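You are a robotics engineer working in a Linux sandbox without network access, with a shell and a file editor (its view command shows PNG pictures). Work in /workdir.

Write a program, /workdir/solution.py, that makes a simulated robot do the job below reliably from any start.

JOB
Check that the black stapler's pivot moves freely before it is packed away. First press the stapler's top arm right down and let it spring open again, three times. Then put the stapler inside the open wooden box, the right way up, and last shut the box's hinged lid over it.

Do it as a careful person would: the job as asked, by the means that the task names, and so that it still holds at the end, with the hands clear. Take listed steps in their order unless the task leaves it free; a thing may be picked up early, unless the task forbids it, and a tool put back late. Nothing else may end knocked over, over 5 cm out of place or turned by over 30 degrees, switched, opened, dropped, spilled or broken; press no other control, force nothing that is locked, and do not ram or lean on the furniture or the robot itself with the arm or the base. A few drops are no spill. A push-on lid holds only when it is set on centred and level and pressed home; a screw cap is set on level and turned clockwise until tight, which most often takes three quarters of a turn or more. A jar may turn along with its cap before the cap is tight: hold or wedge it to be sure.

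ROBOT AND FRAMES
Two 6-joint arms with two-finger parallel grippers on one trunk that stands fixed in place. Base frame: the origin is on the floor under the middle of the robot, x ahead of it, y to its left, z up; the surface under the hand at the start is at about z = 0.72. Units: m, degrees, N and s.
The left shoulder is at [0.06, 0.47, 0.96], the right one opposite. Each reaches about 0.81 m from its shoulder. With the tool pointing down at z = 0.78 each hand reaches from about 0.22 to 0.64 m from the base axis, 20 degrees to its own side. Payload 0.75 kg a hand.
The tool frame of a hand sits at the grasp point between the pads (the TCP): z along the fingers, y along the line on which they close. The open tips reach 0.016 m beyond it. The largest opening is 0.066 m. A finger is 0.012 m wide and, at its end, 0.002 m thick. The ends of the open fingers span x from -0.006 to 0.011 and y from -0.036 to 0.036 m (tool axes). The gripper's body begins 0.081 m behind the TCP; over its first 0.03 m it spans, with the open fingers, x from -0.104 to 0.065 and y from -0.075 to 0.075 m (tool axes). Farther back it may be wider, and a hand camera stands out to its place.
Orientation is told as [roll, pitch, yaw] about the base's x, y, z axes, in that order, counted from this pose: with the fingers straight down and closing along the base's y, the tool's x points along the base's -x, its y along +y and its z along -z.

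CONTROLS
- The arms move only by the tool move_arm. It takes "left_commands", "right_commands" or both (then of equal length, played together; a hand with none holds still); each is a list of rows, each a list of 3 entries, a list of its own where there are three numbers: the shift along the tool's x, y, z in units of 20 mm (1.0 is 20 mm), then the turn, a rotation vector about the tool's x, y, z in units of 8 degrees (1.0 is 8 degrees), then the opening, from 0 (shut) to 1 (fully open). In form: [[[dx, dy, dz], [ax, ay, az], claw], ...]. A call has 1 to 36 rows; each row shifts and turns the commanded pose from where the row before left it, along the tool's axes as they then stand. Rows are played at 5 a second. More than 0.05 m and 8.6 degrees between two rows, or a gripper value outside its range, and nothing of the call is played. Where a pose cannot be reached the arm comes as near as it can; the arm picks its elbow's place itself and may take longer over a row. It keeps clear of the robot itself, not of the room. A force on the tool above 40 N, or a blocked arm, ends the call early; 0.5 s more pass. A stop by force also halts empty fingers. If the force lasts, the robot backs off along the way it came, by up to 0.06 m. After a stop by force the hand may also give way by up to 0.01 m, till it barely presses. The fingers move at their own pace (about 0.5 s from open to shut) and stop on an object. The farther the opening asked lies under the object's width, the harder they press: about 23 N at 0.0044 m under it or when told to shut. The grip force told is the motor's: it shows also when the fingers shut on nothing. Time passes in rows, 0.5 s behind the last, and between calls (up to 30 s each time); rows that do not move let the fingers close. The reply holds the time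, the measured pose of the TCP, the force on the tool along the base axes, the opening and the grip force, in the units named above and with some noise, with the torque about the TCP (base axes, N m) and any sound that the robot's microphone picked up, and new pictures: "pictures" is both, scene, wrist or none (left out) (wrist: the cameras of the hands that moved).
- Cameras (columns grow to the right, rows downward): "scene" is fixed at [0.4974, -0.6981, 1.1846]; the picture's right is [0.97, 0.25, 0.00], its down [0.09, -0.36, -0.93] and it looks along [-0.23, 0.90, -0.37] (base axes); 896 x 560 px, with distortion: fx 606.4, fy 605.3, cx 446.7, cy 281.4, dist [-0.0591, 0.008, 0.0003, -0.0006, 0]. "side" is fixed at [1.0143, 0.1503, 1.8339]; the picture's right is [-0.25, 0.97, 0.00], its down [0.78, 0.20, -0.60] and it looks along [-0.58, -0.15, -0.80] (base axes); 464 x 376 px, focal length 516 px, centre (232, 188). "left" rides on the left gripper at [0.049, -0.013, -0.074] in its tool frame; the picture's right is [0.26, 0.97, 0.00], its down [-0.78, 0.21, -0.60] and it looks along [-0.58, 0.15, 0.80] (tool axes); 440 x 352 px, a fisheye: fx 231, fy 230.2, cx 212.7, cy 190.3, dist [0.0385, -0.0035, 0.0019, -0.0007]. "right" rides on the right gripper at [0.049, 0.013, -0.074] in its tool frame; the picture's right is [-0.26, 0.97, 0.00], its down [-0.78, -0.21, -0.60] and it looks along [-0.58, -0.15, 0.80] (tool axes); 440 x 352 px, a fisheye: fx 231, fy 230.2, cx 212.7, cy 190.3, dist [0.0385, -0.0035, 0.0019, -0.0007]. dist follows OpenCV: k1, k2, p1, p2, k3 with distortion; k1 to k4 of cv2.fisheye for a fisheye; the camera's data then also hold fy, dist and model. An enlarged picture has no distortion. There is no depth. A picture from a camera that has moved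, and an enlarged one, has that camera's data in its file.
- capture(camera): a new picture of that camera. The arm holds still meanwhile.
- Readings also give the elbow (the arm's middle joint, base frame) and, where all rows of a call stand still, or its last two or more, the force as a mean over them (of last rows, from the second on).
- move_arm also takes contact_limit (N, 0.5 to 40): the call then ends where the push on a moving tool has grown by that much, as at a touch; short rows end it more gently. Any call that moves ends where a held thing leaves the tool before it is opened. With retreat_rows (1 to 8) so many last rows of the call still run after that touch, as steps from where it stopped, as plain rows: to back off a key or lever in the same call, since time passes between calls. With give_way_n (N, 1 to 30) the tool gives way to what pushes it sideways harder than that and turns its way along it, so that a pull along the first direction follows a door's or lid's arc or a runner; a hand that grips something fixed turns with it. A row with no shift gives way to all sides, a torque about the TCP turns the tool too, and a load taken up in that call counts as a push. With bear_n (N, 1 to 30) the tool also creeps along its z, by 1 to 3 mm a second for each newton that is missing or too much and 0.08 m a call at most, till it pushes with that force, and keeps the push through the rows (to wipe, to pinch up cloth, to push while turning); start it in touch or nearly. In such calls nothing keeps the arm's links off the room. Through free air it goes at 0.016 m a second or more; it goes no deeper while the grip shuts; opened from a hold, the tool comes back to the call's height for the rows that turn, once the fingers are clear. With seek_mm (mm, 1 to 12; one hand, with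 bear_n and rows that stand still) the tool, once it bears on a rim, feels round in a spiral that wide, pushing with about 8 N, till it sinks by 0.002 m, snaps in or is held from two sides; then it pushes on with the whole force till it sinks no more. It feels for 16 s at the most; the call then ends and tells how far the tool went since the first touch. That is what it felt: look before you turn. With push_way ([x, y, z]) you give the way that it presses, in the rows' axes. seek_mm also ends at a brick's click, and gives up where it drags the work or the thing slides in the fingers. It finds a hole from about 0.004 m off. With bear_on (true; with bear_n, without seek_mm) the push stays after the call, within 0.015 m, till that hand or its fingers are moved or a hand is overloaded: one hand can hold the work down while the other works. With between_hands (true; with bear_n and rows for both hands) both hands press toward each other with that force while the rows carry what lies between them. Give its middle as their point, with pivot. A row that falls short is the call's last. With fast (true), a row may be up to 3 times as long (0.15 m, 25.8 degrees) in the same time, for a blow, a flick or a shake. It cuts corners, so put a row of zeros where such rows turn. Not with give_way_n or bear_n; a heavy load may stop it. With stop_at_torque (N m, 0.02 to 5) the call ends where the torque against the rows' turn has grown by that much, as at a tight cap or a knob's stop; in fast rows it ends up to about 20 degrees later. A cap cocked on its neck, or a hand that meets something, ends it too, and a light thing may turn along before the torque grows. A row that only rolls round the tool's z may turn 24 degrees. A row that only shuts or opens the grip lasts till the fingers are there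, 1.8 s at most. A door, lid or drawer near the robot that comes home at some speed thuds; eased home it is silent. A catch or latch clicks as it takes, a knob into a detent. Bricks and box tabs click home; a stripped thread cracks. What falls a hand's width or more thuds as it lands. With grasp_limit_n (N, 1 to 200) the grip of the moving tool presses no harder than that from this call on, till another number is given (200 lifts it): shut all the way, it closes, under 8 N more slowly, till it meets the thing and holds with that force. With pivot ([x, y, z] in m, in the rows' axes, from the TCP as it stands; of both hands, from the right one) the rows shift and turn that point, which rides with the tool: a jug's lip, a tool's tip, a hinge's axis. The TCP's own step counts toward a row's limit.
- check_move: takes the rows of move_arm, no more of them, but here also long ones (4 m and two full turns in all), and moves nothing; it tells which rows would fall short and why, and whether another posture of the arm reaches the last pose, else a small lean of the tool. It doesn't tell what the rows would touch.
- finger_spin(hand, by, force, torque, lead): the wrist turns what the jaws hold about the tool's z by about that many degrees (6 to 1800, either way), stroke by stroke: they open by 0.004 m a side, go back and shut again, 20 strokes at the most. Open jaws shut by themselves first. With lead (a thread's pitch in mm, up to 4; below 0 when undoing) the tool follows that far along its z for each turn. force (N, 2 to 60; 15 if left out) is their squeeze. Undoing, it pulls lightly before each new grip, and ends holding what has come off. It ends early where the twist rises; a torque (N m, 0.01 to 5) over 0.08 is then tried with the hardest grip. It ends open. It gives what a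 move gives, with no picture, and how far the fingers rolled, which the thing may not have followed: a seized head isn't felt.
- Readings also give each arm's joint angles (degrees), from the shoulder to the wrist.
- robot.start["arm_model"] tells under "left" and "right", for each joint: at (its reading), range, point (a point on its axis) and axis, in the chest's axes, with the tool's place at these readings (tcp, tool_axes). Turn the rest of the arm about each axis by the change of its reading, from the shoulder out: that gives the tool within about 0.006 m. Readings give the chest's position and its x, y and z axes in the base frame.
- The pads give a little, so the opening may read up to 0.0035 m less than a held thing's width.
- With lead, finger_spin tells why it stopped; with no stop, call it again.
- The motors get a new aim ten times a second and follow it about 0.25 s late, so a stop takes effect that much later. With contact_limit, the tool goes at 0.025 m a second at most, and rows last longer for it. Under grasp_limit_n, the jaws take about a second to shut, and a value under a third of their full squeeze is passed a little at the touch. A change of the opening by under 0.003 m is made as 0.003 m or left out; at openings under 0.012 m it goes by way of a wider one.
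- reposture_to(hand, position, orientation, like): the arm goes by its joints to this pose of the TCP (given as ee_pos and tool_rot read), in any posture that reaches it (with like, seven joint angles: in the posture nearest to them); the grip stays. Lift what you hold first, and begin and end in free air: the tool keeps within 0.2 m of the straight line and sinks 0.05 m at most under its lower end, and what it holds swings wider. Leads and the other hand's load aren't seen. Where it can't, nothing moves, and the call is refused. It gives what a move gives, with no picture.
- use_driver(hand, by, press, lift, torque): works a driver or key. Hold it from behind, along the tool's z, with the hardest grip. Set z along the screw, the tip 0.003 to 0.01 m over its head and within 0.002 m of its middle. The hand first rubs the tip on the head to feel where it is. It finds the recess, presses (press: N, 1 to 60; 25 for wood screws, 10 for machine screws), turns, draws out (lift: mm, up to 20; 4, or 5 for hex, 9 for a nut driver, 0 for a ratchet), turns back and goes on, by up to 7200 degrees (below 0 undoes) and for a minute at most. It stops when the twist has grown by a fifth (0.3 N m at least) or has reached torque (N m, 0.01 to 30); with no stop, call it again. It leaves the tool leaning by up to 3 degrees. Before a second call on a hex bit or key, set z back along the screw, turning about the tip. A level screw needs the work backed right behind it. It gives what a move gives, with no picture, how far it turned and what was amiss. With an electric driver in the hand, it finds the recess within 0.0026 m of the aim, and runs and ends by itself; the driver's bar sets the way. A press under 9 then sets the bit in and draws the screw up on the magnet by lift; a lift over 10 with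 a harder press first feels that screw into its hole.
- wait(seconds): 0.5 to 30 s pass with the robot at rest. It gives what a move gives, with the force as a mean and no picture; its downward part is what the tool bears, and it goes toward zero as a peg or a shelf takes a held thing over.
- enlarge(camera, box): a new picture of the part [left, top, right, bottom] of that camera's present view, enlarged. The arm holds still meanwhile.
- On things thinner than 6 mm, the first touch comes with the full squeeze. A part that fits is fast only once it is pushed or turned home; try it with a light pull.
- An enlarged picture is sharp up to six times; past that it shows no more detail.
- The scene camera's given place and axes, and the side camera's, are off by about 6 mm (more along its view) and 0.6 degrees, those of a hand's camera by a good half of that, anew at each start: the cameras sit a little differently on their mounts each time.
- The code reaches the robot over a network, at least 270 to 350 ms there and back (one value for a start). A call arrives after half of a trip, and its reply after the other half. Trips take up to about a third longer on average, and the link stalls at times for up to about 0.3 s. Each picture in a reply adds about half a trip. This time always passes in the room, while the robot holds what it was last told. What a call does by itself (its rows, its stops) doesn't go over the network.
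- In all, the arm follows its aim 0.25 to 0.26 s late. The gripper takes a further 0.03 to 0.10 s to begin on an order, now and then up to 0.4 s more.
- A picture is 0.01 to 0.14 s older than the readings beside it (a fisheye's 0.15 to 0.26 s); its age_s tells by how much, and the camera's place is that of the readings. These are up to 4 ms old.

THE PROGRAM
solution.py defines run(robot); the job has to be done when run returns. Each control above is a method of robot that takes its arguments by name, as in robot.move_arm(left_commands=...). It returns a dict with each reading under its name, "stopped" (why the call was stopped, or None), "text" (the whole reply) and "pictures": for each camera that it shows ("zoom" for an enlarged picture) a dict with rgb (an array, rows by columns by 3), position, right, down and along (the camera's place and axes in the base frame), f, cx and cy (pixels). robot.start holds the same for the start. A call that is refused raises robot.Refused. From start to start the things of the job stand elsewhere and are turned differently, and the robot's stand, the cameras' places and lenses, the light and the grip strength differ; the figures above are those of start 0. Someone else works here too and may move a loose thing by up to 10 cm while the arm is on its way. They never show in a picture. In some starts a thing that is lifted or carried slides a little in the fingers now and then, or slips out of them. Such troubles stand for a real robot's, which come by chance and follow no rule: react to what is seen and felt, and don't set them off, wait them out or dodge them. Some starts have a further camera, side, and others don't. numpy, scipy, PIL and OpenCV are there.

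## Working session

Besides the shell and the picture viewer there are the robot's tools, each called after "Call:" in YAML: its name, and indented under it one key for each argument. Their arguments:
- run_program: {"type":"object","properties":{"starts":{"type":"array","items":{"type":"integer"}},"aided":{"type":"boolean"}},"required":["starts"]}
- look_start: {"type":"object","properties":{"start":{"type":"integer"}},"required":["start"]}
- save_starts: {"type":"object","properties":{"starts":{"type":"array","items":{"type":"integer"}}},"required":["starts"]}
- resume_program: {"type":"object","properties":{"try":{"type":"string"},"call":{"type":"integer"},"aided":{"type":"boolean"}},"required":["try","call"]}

Start 0 reads:
clock: 0.0
left_ee_pos: [0.4053, 0.2265, 1.0058]
left_tool_rot: [0.5, 0.5, -0.1]
left_ft_force: [-0.4, -0.3, -0.5]
left_wrist_torque: [-0.02, -0.04, 0.0]
left_grip_width: 0.066
left_grasp_force: 0.0
left_joint angles: [35.2, 13.3, 0.0, 83.0, -0.1, 84.5, 35.1]
left_elbow: [0.164, 0.3969, 1.2381]
right_ee_pos: [0.2785, -0.0799, 1.0711]
right_tool_rot: [-0.7, 0.4, 0.1]
right_ft_force: [0.3, 1.0, 0.1]
right_wrist_torque: [-0.02, -0.03, 0.01]
right_grip_width: 0.066
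right_grasp_force: 0.0
right_joint angles: [60.7, 18.9, 0.0, 62.1, 0.0, 99.7, 60.6]
right_elbow: [0.1348, -0.3358, 1.224]
chest position: [0.0, 0.0003, 0.9599]
chest axes: [[1.0, 0.0002, 0.0], [-0.0002, 1.0, 0.0], [0.0, 0.0, 1.0]]
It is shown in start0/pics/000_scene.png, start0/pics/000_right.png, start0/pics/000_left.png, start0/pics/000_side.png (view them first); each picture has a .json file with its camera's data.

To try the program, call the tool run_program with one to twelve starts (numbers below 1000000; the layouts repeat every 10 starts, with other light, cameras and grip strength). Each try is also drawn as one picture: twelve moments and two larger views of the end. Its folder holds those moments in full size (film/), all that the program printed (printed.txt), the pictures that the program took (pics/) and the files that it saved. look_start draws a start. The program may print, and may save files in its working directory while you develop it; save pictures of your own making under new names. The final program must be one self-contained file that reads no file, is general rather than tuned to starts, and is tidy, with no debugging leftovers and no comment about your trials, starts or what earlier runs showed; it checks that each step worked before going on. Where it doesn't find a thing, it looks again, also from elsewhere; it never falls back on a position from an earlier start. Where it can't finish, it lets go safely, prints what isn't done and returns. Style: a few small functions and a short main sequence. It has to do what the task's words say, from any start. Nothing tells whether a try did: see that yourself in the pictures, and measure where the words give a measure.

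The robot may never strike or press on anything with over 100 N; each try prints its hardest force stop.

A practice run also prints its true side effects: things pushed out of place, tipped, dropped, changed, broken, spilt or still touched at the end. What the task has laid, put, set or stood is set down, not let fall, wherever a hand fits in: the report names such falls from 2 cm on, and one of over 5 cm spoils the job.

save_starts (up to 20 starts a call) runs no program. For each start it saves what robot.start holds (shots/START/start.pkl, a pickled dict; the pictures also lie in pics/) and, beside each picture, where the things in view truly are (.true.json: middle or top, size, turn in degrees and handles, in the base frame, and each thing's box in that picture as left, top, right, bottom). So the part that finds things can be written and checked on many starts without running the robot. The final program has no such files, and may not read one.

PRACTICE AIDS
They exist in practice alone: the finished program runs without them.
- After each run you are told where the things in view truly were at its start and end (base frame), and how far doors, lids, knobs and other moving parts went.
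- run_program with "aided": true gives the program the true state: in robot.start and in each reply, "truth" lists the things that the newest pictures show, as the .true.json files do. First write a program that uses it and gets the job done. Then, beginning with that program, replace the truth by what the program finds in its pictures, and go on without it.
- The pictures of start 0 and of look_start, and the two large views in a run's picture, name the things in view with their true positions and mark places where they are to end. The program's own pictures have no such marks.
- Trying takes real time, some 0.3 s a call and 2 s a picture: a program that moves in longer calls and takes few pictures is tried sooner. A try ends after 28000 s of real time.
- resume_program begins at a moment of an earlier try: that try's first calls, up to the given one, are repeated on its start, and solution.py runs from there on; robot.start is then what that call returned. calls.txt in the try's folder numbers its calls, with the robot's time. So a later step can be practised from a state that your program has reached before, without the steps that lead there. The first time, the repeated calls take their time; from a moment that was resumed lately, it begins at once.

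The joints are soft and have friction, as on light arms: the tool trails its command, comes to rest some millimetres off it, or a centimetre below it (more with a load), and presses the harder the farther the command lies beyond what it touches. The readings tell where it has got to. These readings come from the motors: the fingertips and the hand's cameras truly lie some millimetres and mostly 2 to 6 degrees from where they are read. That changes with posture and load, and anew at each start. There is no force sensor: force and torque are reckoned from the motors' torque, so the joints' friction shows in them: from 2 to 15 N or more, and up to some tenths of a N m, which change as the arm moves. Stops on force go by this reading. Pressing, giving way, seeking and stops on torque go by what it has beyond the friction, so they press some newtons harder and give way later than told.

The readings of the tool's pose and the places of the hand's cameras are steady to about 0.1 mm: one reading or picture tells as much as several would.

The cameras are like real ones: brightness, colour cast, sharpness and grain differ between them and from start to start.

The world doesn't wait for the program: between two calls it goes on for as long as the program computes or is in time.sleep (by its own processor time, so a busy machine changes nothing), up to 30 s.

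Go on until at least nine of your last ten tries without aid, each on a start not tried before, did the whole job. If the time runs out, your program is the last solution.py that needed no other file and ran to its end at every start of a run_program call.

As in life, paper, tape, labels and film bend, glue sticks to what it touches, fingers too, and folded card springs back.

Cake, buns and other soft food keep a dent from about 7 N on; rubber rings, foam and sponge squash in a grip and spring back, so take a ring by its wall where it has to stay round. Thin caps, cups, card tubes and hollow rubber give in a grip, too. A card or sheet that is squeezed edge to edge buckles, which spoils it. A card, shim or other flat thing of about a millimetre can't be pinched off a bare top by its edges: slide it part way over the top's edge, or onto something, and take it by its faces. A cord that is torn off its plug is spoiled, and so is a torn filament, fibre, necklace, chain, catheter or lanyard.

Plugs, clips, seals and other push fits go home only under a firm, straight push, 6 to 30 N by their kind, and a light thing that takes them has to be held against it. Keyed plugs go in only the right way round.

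```bash
cd /workdir; ls -laR . | head -50; cat start0/pics/*.json; nproc; free -g; python3 -c "import cv2, scipy, numpy; print(cv2.__version__, scipy.__version__, numpy.__version__)"; pip list 2>/dev/null
```

```text
.:
total 16
drwxr-xr-x  4 agent agent 4096 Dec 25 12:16 .
drwxr-xr-x 22 root  root  4096 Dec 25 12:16 ..
drwxr-xr-x  2 agent agent 4096 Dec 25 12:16 pics
drwxr-xr-x  3 agent agent 4096 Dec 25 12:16 start0

./pics:
total 8
drwxr-xr-x 2 agent agent 4096 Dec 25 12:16 .
drwxr-xr-x 4 agent agent 4096 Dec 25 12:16 ..

./start0:
total 12
drwxr-xr-x 3 agent agent 4096 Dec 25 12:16 .
drwxr-xr-x 4 agent agent 4096 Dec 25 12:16 ..
drwxr-xr-x 2 agent agent 4096 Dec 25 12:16 pics

./start0/pics:
total 1204
drwxr-xr-x 2 agent agent   4096 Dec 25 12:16 .
drwxr-xr-x 3 agent agent   4096 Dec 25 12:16 ..
-rw-r--r-- 1 agent agent    271 Jan  1  1970 000_left.json
-rw-r--r-- 1 agent agent 179195 Jan  1  1970 000_left.png
-rw-r--r-- 1 agent agent    278 Jan  1  1970 000_right.json
-rw-r--r-- 1 agent agent 227247 Jan  1  1970 000_right.png
-rw-r--r-- 1 agent agent    276 Jan  1  1970 000_scene.json
-rw-r--r-- 1 agent agent 562858 Jan  1  1970 000_scene.png
-rw-r--r-- 1 agent agent    196 Jan  1  1970 000_side.json
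-rw-r--r-- 1 agent agent 230376 Jan  1  1970 000_side.png
{"position": [0.3568, 0.2132, 1.0809], "right": [-0.2545, 0.967, 0.0103], "down": [0.7803, 0.199, 0.593], "along": [0.5713, 0.159, -0.8052], "f": 231.0, "cx": 212.7, "cy": 190.3, "fy": 230.2, "dist": [0.0385, -0.0035, 0.0019, -0.0007], "model": "fisheye", "age_s": 0.193}{"position": [0.2305, -0.0658, 1.1456], "right": [0.2537, 0.9672, -0.0124], "down": [0.7791, -0.1967, 0.5951], "along": [0.5732, -0.1607, -0.8035], "f": 231.0, "cx": 212.7, "cy": 190.3, "fy": 230.2, "dist": [0.0385, -0.0035, 0.0019, -0.0007], "model": "fisheye", "age_s": 0.166}{"position": [0.4974, -0.6981, 1.1846], "right": [0.9694, 0.2457, 0.0], "down": [0.0917, -0.3618, -0.9277], "along": [-0.2279, 0.8993, -0.3732], "f": 606.4, "cx": 446.7, "cy": 281.4, "fy": 605.3, "dist": [-0.0591, 0.008, 0.0003, -0.0006, 0], "model": "radial", "age_s": 0.074}{"position": [1.0143, 0.1503, 1.8339], "right": [-0.2487, 0.9686, 0.0], "down": [0.7768, 0.1994, -0.5973], "along": [-0.5785, -0.1485, -0.802], "f": 516.5, "cx": 232.0, "cy": 188.0, "age_s": 0.12}2
               total        used        free      shared  buff/cache   available
Mem:               3           0           3           0           0           3
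Swap:              0           0           0
4.12.0 1.16.1 2.3.5
```

View /workdir/start0/pics/000_scene.png

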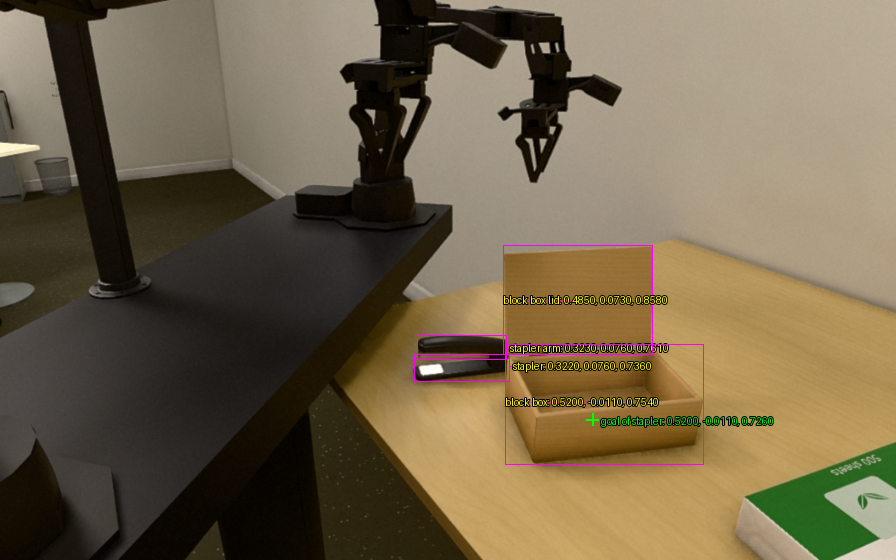

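View /workdir/start0/pics/000_right.png

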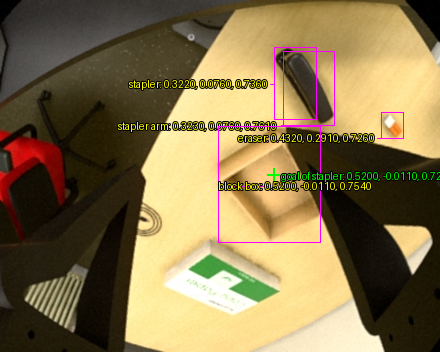

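View /workdir/start0/pics/000_left.png

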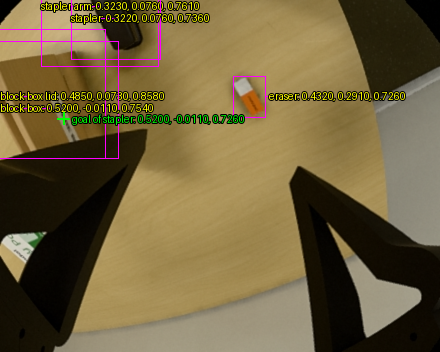

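View /workdir/start0/pics/000_side.png

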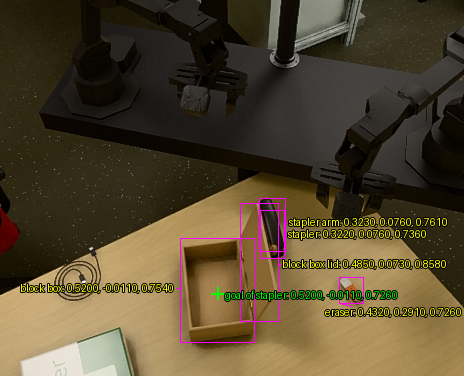

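Call:
save_starts:
  starts: [0,1,2,3,4,5,6,7,8,9,10,11,12,13,14,15,16,17,18,19]

```text
shots/0: start.pkl, pics/000_scene.true.json, pics/000_right.true.json, pics/000_left.true.json, pics/000_side.true.json
shots/1: start.pkl, pics/000_scene.true.json, pics/000_right.true.json, pics/000_left.true.json, pics/000_side.true.json
shots/2: start.pkl, pics/000_scene.true.json, pics/000_right.true.json, pics/000_left.true.json, pics/000_side.true.json
shots/3: start.pkl, pics/000_scene.true.json, pics/000_right.true.json, pics/000_left.true.json, pics/000_side.true.json
shots/4: start.pkl, pics/000_scene.true.json, pics/000_right.true.json, pics/000_left.true.json, pics/000_side.true.json
shots/5: start.pkl, pics/000_scene.true.json, pics/000_right.true.json, pics/000_left.true.json, pics/000_side.true.json
shots/6: start.pkl, pics/000_scene.true.json, pics/000_right.true.json, pics/000_left.true.json, pics/000_side.true.json
shots/7: start.pkl, pics/000_scene.true.json, pics/000_right.true.json, pics/000_left.true.json, pics/000_side.true.json
shots/8: start.pkl, pics/000_scene.true.json, pics/000_right.true.json, pics/000_left.true.json, pics/000_side.true.json
shots/9: start.pkl, pics/000_scene.true.json, pics/000_right.true.json, pics/000_left.true.json, pics/000_side.true.json
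shots/10: start.pkl, pics/000_scene.true.json, pics/000_right.true.json, pics/000_left.true.json, pics/000_side.true.json
shots/11: start.pkl, pics/000_scene.true.json, pics/000_right.true.json, pics/000_left.true.json, pics/000_side.true.json
shots/12: start.pkl, pics/000_scene.true.json, pics/000_right.true.json, pics/000_left.true.json, pics/000_side.true.json
shots/13: start.pkl, pics/000_scene.true.json, pics/000_right.true.json, pics/000_left.true.json, pics/000_side.true.json
shots/14: start.pkl, pics/000_scene.true.json, pics/000_right.true.json, pics/000_left.true.json, pics/000_side.true.json
shots/15: start.pkl, pics/000_scene.true.json, pics/000_right.true.json, pics/000_left.true.json, pics/000_side.true.json
shots/16: start.pkl, pics/000_scene.true.json, pics/000_right.true.json, pics/000_left.true.json, pics/000_side.true.json
shots/17: start.pkl, pics/000_scene.true.json, pics/000_right.true.json, pics/000_left.true.json, pics/000_side.true.json
shots/18: start.pkl, pics/000_scene.true.json, pics/000_right.true.json, pics/000_left.true.json, pics/000_side.true.json
shots/19: start.pkl, pics/000_scene.true.json, pics/000_right.true.json, pics/000_left.true.json, pics/000_side.true.json
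```

```bash
cd /workdir; ls shots/1 shots/1/pics; python3 -m json.tool shots/0/pics/000_scene.true.json; python3 - <<'E'
import pickle, numpy as np
np.set_printoptions(precision=4, suppress=True)
d=pickle.load(open('shots/0/start.pkl','rb'))
for k,v in d.items():
    if k=='pictures':
        for c,p in v.items():
            print(c,{a:(b if a!='rgb' else b.shape) for a,b in p.items()})
    else: print(k,':',v)
E
```

```text
shots/1:
pics
start.pkl

shots/1/pics:
000_left.json
000_left.png
000_left.true.json
000_right.json
000_right.png
000_right.true.json
000_scene.json
000_scene.png
000_scene.true.json
000_side.json
000_side.png
000_side.true.json
{
    "time_s": 0.0,
    "things": [
        {
            "name": "stapler arm",
            "centre": [
                0.323,
                0.076,
                0.761
            ],
            "handles": [
                [
                    0.286,
                    0.058,
                    0.776
                ]
            ],
            "moves": "turns",
            "axis": [
                0.44,
                -0.9,
                0.0
            ],
            "pivot": [
                0.375,
                0.102,
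                0.744
            ],
            "now": -0.0,
            "shut_open": [
                0.0,
                9.0
            ],
            "box": [
                417,
                335,
                506,
                359
            ]
        },
        {
            "name": "stapler",
            "centre": [
                0.322,
                0.076,
                0.736
            ],
            "size": [
                0.15,
                0.038,
                0.032
            ],
            "yaw": 26.0,
            "tilt": 0,
            "foot_top_z": [
                0.72,
                0.752
            ],
            "box": [
                414,
                354,
                509,
                381
            ]
        },
        {
            "name": "block box",
            "top": [
                0.52,
                -0.011,
                0.726
            ],
            "size": [
                0.124,
                0.194
            ],
            "yaw": -67.0
        },
        {
            "name": "block box lid",
            "centre": [
                0.485,
                0.073,
                0.858
            ],
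            "handles": [
                [
                    0.472,
                    0.104,
                    0.899
                ]
            ],
            "moves": "turns",
            "axis": [
                -0.92,
                -0.39,
                0.0
            ],
            "pivot": [
                0.493,
                0.054,
                0.788
            ],
            "now": 104.0,
            "shut_open": [
                0.0,
                104.0
            ],
            "box": [
                503,
                245,
                652,
                354
            ]
        },
        {
            "name": "eraser",
            "centre": [
                0.432,
                0.291,
                0.726
            ],
            "size": [
                0.062,
                0.022,
                0.012
            ],
            "yaw": -135.0,
            "tilt": 0,
            "foot_top_z": [
                0.72,
                0.732
            ]
        },
        {
            "name": "block box",
            "centre": [
                0.52,
                -0.011,
                0.754
            ],
            "size": [
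                0.14,
                0.21,
                0.068
            ],
            "yaw": -67.0,
            "tilt": 0,
            "foot_top_z": [
                0.72,
                0.788
            ],
            "box": [
                505,
                344,
                703,
                464
            ]
        }
    ]
}
stopped : None
text : clock: 0.0
left_ee_pos: [0.4053, 0.2265, 1.0058]
left_tool_rot: [0.5, 0.5, -0.1]
left_ft_force: [-0.4, -0.3, -0.5]
left_wrist_torque: [-0.02, -0.04, 0.0]
left_grip_width: 0.066
left_grasp_force: 0.0
left_joint angles: [35.2, 13.3, 0.0, 83.0, -0.1, 84.5, 35.1]
left_elbow: [0.164, 0.3969, 1.2381]
right_ee_pos: [0.2785, -0.0799, 1.0711]
right_tool_rot: [-0.7, 0.4, 0.1]
right_ft_force: [0.3, 1.0, 0.1]
right_wrist_torque: [-0.02, -0.03, 0.01]
right_grip_width: 0.066
right_grasp_force: 0.0
right_joint angles: [60.7, 18.9, 0.0, 62.1, 0.0, 99.7, 60.6]
right_elbow: [0.1348, -0.3358, 1.224]
chest position: [0.0, 0.0003, 0.9599]
chest axes: [[1.0, 0.0002, 0.0], [-0.0002, 1.0, 0.0], [0.0, 0.0, 1.0]]
clock : 0.0
left_ee_pos : [0.4053, 0.2265, 1.0058]
left_tool_rot : [0.5, 0.5, -0.1]
left_ft_force : [-0.4, -0.3, -0.5]
left_wrist_torque : [-0.02, -0.04, 0.0]
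left_grip_width : 0.066
left_grasp_force : 0.0
left_joint angles : [35.2, 13.3, 0.0, 83.0, -0.1, 84.5, 35.1]
left_elbow : [0.164, 0.3969, 1.2381]
right_ee_pos : [0.2785, -0.0799, 1.0711]
right_tool_rot : [-0.7, 0.4, 0.1]
right_ft_force : [0.3, 1.0, 0.1]
right_wrist_torque : [-0.02, -0.03, 0.01]
right_grip_width : 0.066
right_grasp_force : 0.0
right_joint angles : [60.7, 18.9, 0.0, 62.1, 0.0, 99.7, 60.6]
right_elbow : [0.1348, -0.3358, 1.224]
chest position : [0.0, 0.0003, 0.9599]
chest axes : [[1.0, 0.0002, 0.0], [-0.0002, 1.0, 0.0], [0.0, 0.0, 1.0]]
scene {'position': array([ 0.4974, -0.6981,  1.1846]), 'right': array([0.9694, 0.2457, 0.    ]), 'down': array([ 0.0917, -0.3618, -0.9277]), 'along': array([-0.2279,  0.8993, -0.3732]), 'f': 606.4, 'cx': 446.7, 'cy': 281.4, 'fy': 605.3, 'dist': array([-0.0591,  0.008 ,  0.0003, -0.0006,  0.    ]), 'model': 'radial', 'age_s': 0.074, 'rgb': (560, 896, 3)}
right {'position': array([ 0.2305, -0.0658,  1.1456]), 'right': array([ 0.2537,  0.9672, -0.0124]), 'down': array([ 0.7791, -0.1967,  0.5951]), 'along': array([ 0.5732, -0.1607, -0.8035]), 'f': 231.0, 'cx': 212.7, 'cy': 190.3, 'fy': 230.2, 'dist': array([ 0.0385, -0.0035,  0.0019, -0.0007]), 'model': 'fisheye', 'age_s': 0.166, 'rgb': (352, 440, 3)}
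left {'position': array([0.3568, 0.2132, 1.0809]), 'right': array([-0.2545,  0.967 ,  0.0103]), 'down': array([0.7803, 0.199 , 0.593 ]), 'along': array([ 0.5713,  0.159 , -0.8052]), 'f': 231.0, 'cx': 212.7, 'cy': 190.3, 'fy': 230.2, 'dist': array([ 0.0385, -0.0035,  0.0019, -0.0007]), 'model': 'fisheye', 'age_s': 0.193, 'rgb': (352, 440, 3)}
side {'position': array([1.0143, 0.1503, 1.8339]), 'right': array([-0.2487,  0.9686,  0.    ]), 'down': array([ 0.7768,  0.1994, -0.5973]), 'along': array([-0.5785, -0.1485, -0.802 ]), 'f': 516.5, 'cx': 232.0, 'cy': 188.0, 'age_s': 0.12, 'rgb': (376, 464, 3)}
arm_model : {'left': {'at': [35.23, 13.28, 0.0, 82.99, -0.05, 84.45, 35.08], 'range': [[-175.0, 175.0], [-104.0, 70.0], [0.0, 0.0], [2.0, 178.0], [-175.0, 175.0], [-105.0, 126.0], [-175.0, 175.0]], 'point': [[0.06, 0.47, -0.048], [0.06, 0.47, 0.0], [0.06, 0.47, 0.0], [0.1636, 0.3968, 0.2783], [0.326, 0.2821, 0.2564], [0.4072, 0.2248, 0.2455], [0.4062, 0.2256, 0.1408]], 'axis': [[0.0, 0.0, -1.0], [0.5769, 0.8168, 0.0], [0.0, 0.0, 0.0], [0.5769, 0.8168, 0.0], [-0.8119, 0.5734, 0.1093], [0.577, 0.8168, 0.0009], [0.0099, -0.0081, 0.9999]], 'slides': [False, False, False, False, False, False, False], 'tcp': [0.4053, 0.2264, 0.0458], 'tool_axes': [[-1.0, 0.0018, 0.0091], [0.0019, 1.0, 0.0081], [-0.0091, 0.0081, -0.9999]]}, 'right': {'at': [60.75, 18.95, 0.0, 62.14, 0.03, 99.73, 60.61], 'range': [[-175.0, 175.0], [-104.0, 70.0], [0.0, 0.0], [2.0, 178.0], [-175.0, 175.0], [-105.0, 126.0], [-175.0, 175.0]], 'point': [[0.06, -0.47, -0.0481], [0.06, -0.47, 0.0], [0.06, -0.47, 0.0], [0.1351, -0.3359, 0.2644], [0.2317, -0.1635, 0.2954], [0.2799, -0.0773, 0.3109], [0.2792, -0.0786, 0.2062]], 'axis': [[0.0, 0.0, 1.0], [-0.8725, 0.4886, 0.0], [0.0, 0.0, 0.0], [-0.8725, 0.4886, 0.0], [0.4827, 0.862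, 0.1549], [-0.8725, 0.4886, 0.0004], [-0.0074, -0.0123, -0.9999]], 'slides': [False, False, False, False, False, False, False], 'tcp': [0.2785, -0.0797, 0.1112], 'tool_axes': [[-1.0, -0.0017, 0.0066], [-0.0018, 0.9999, -0.0123], [-0.0066, -0.0123, -0.9999]]}}
```

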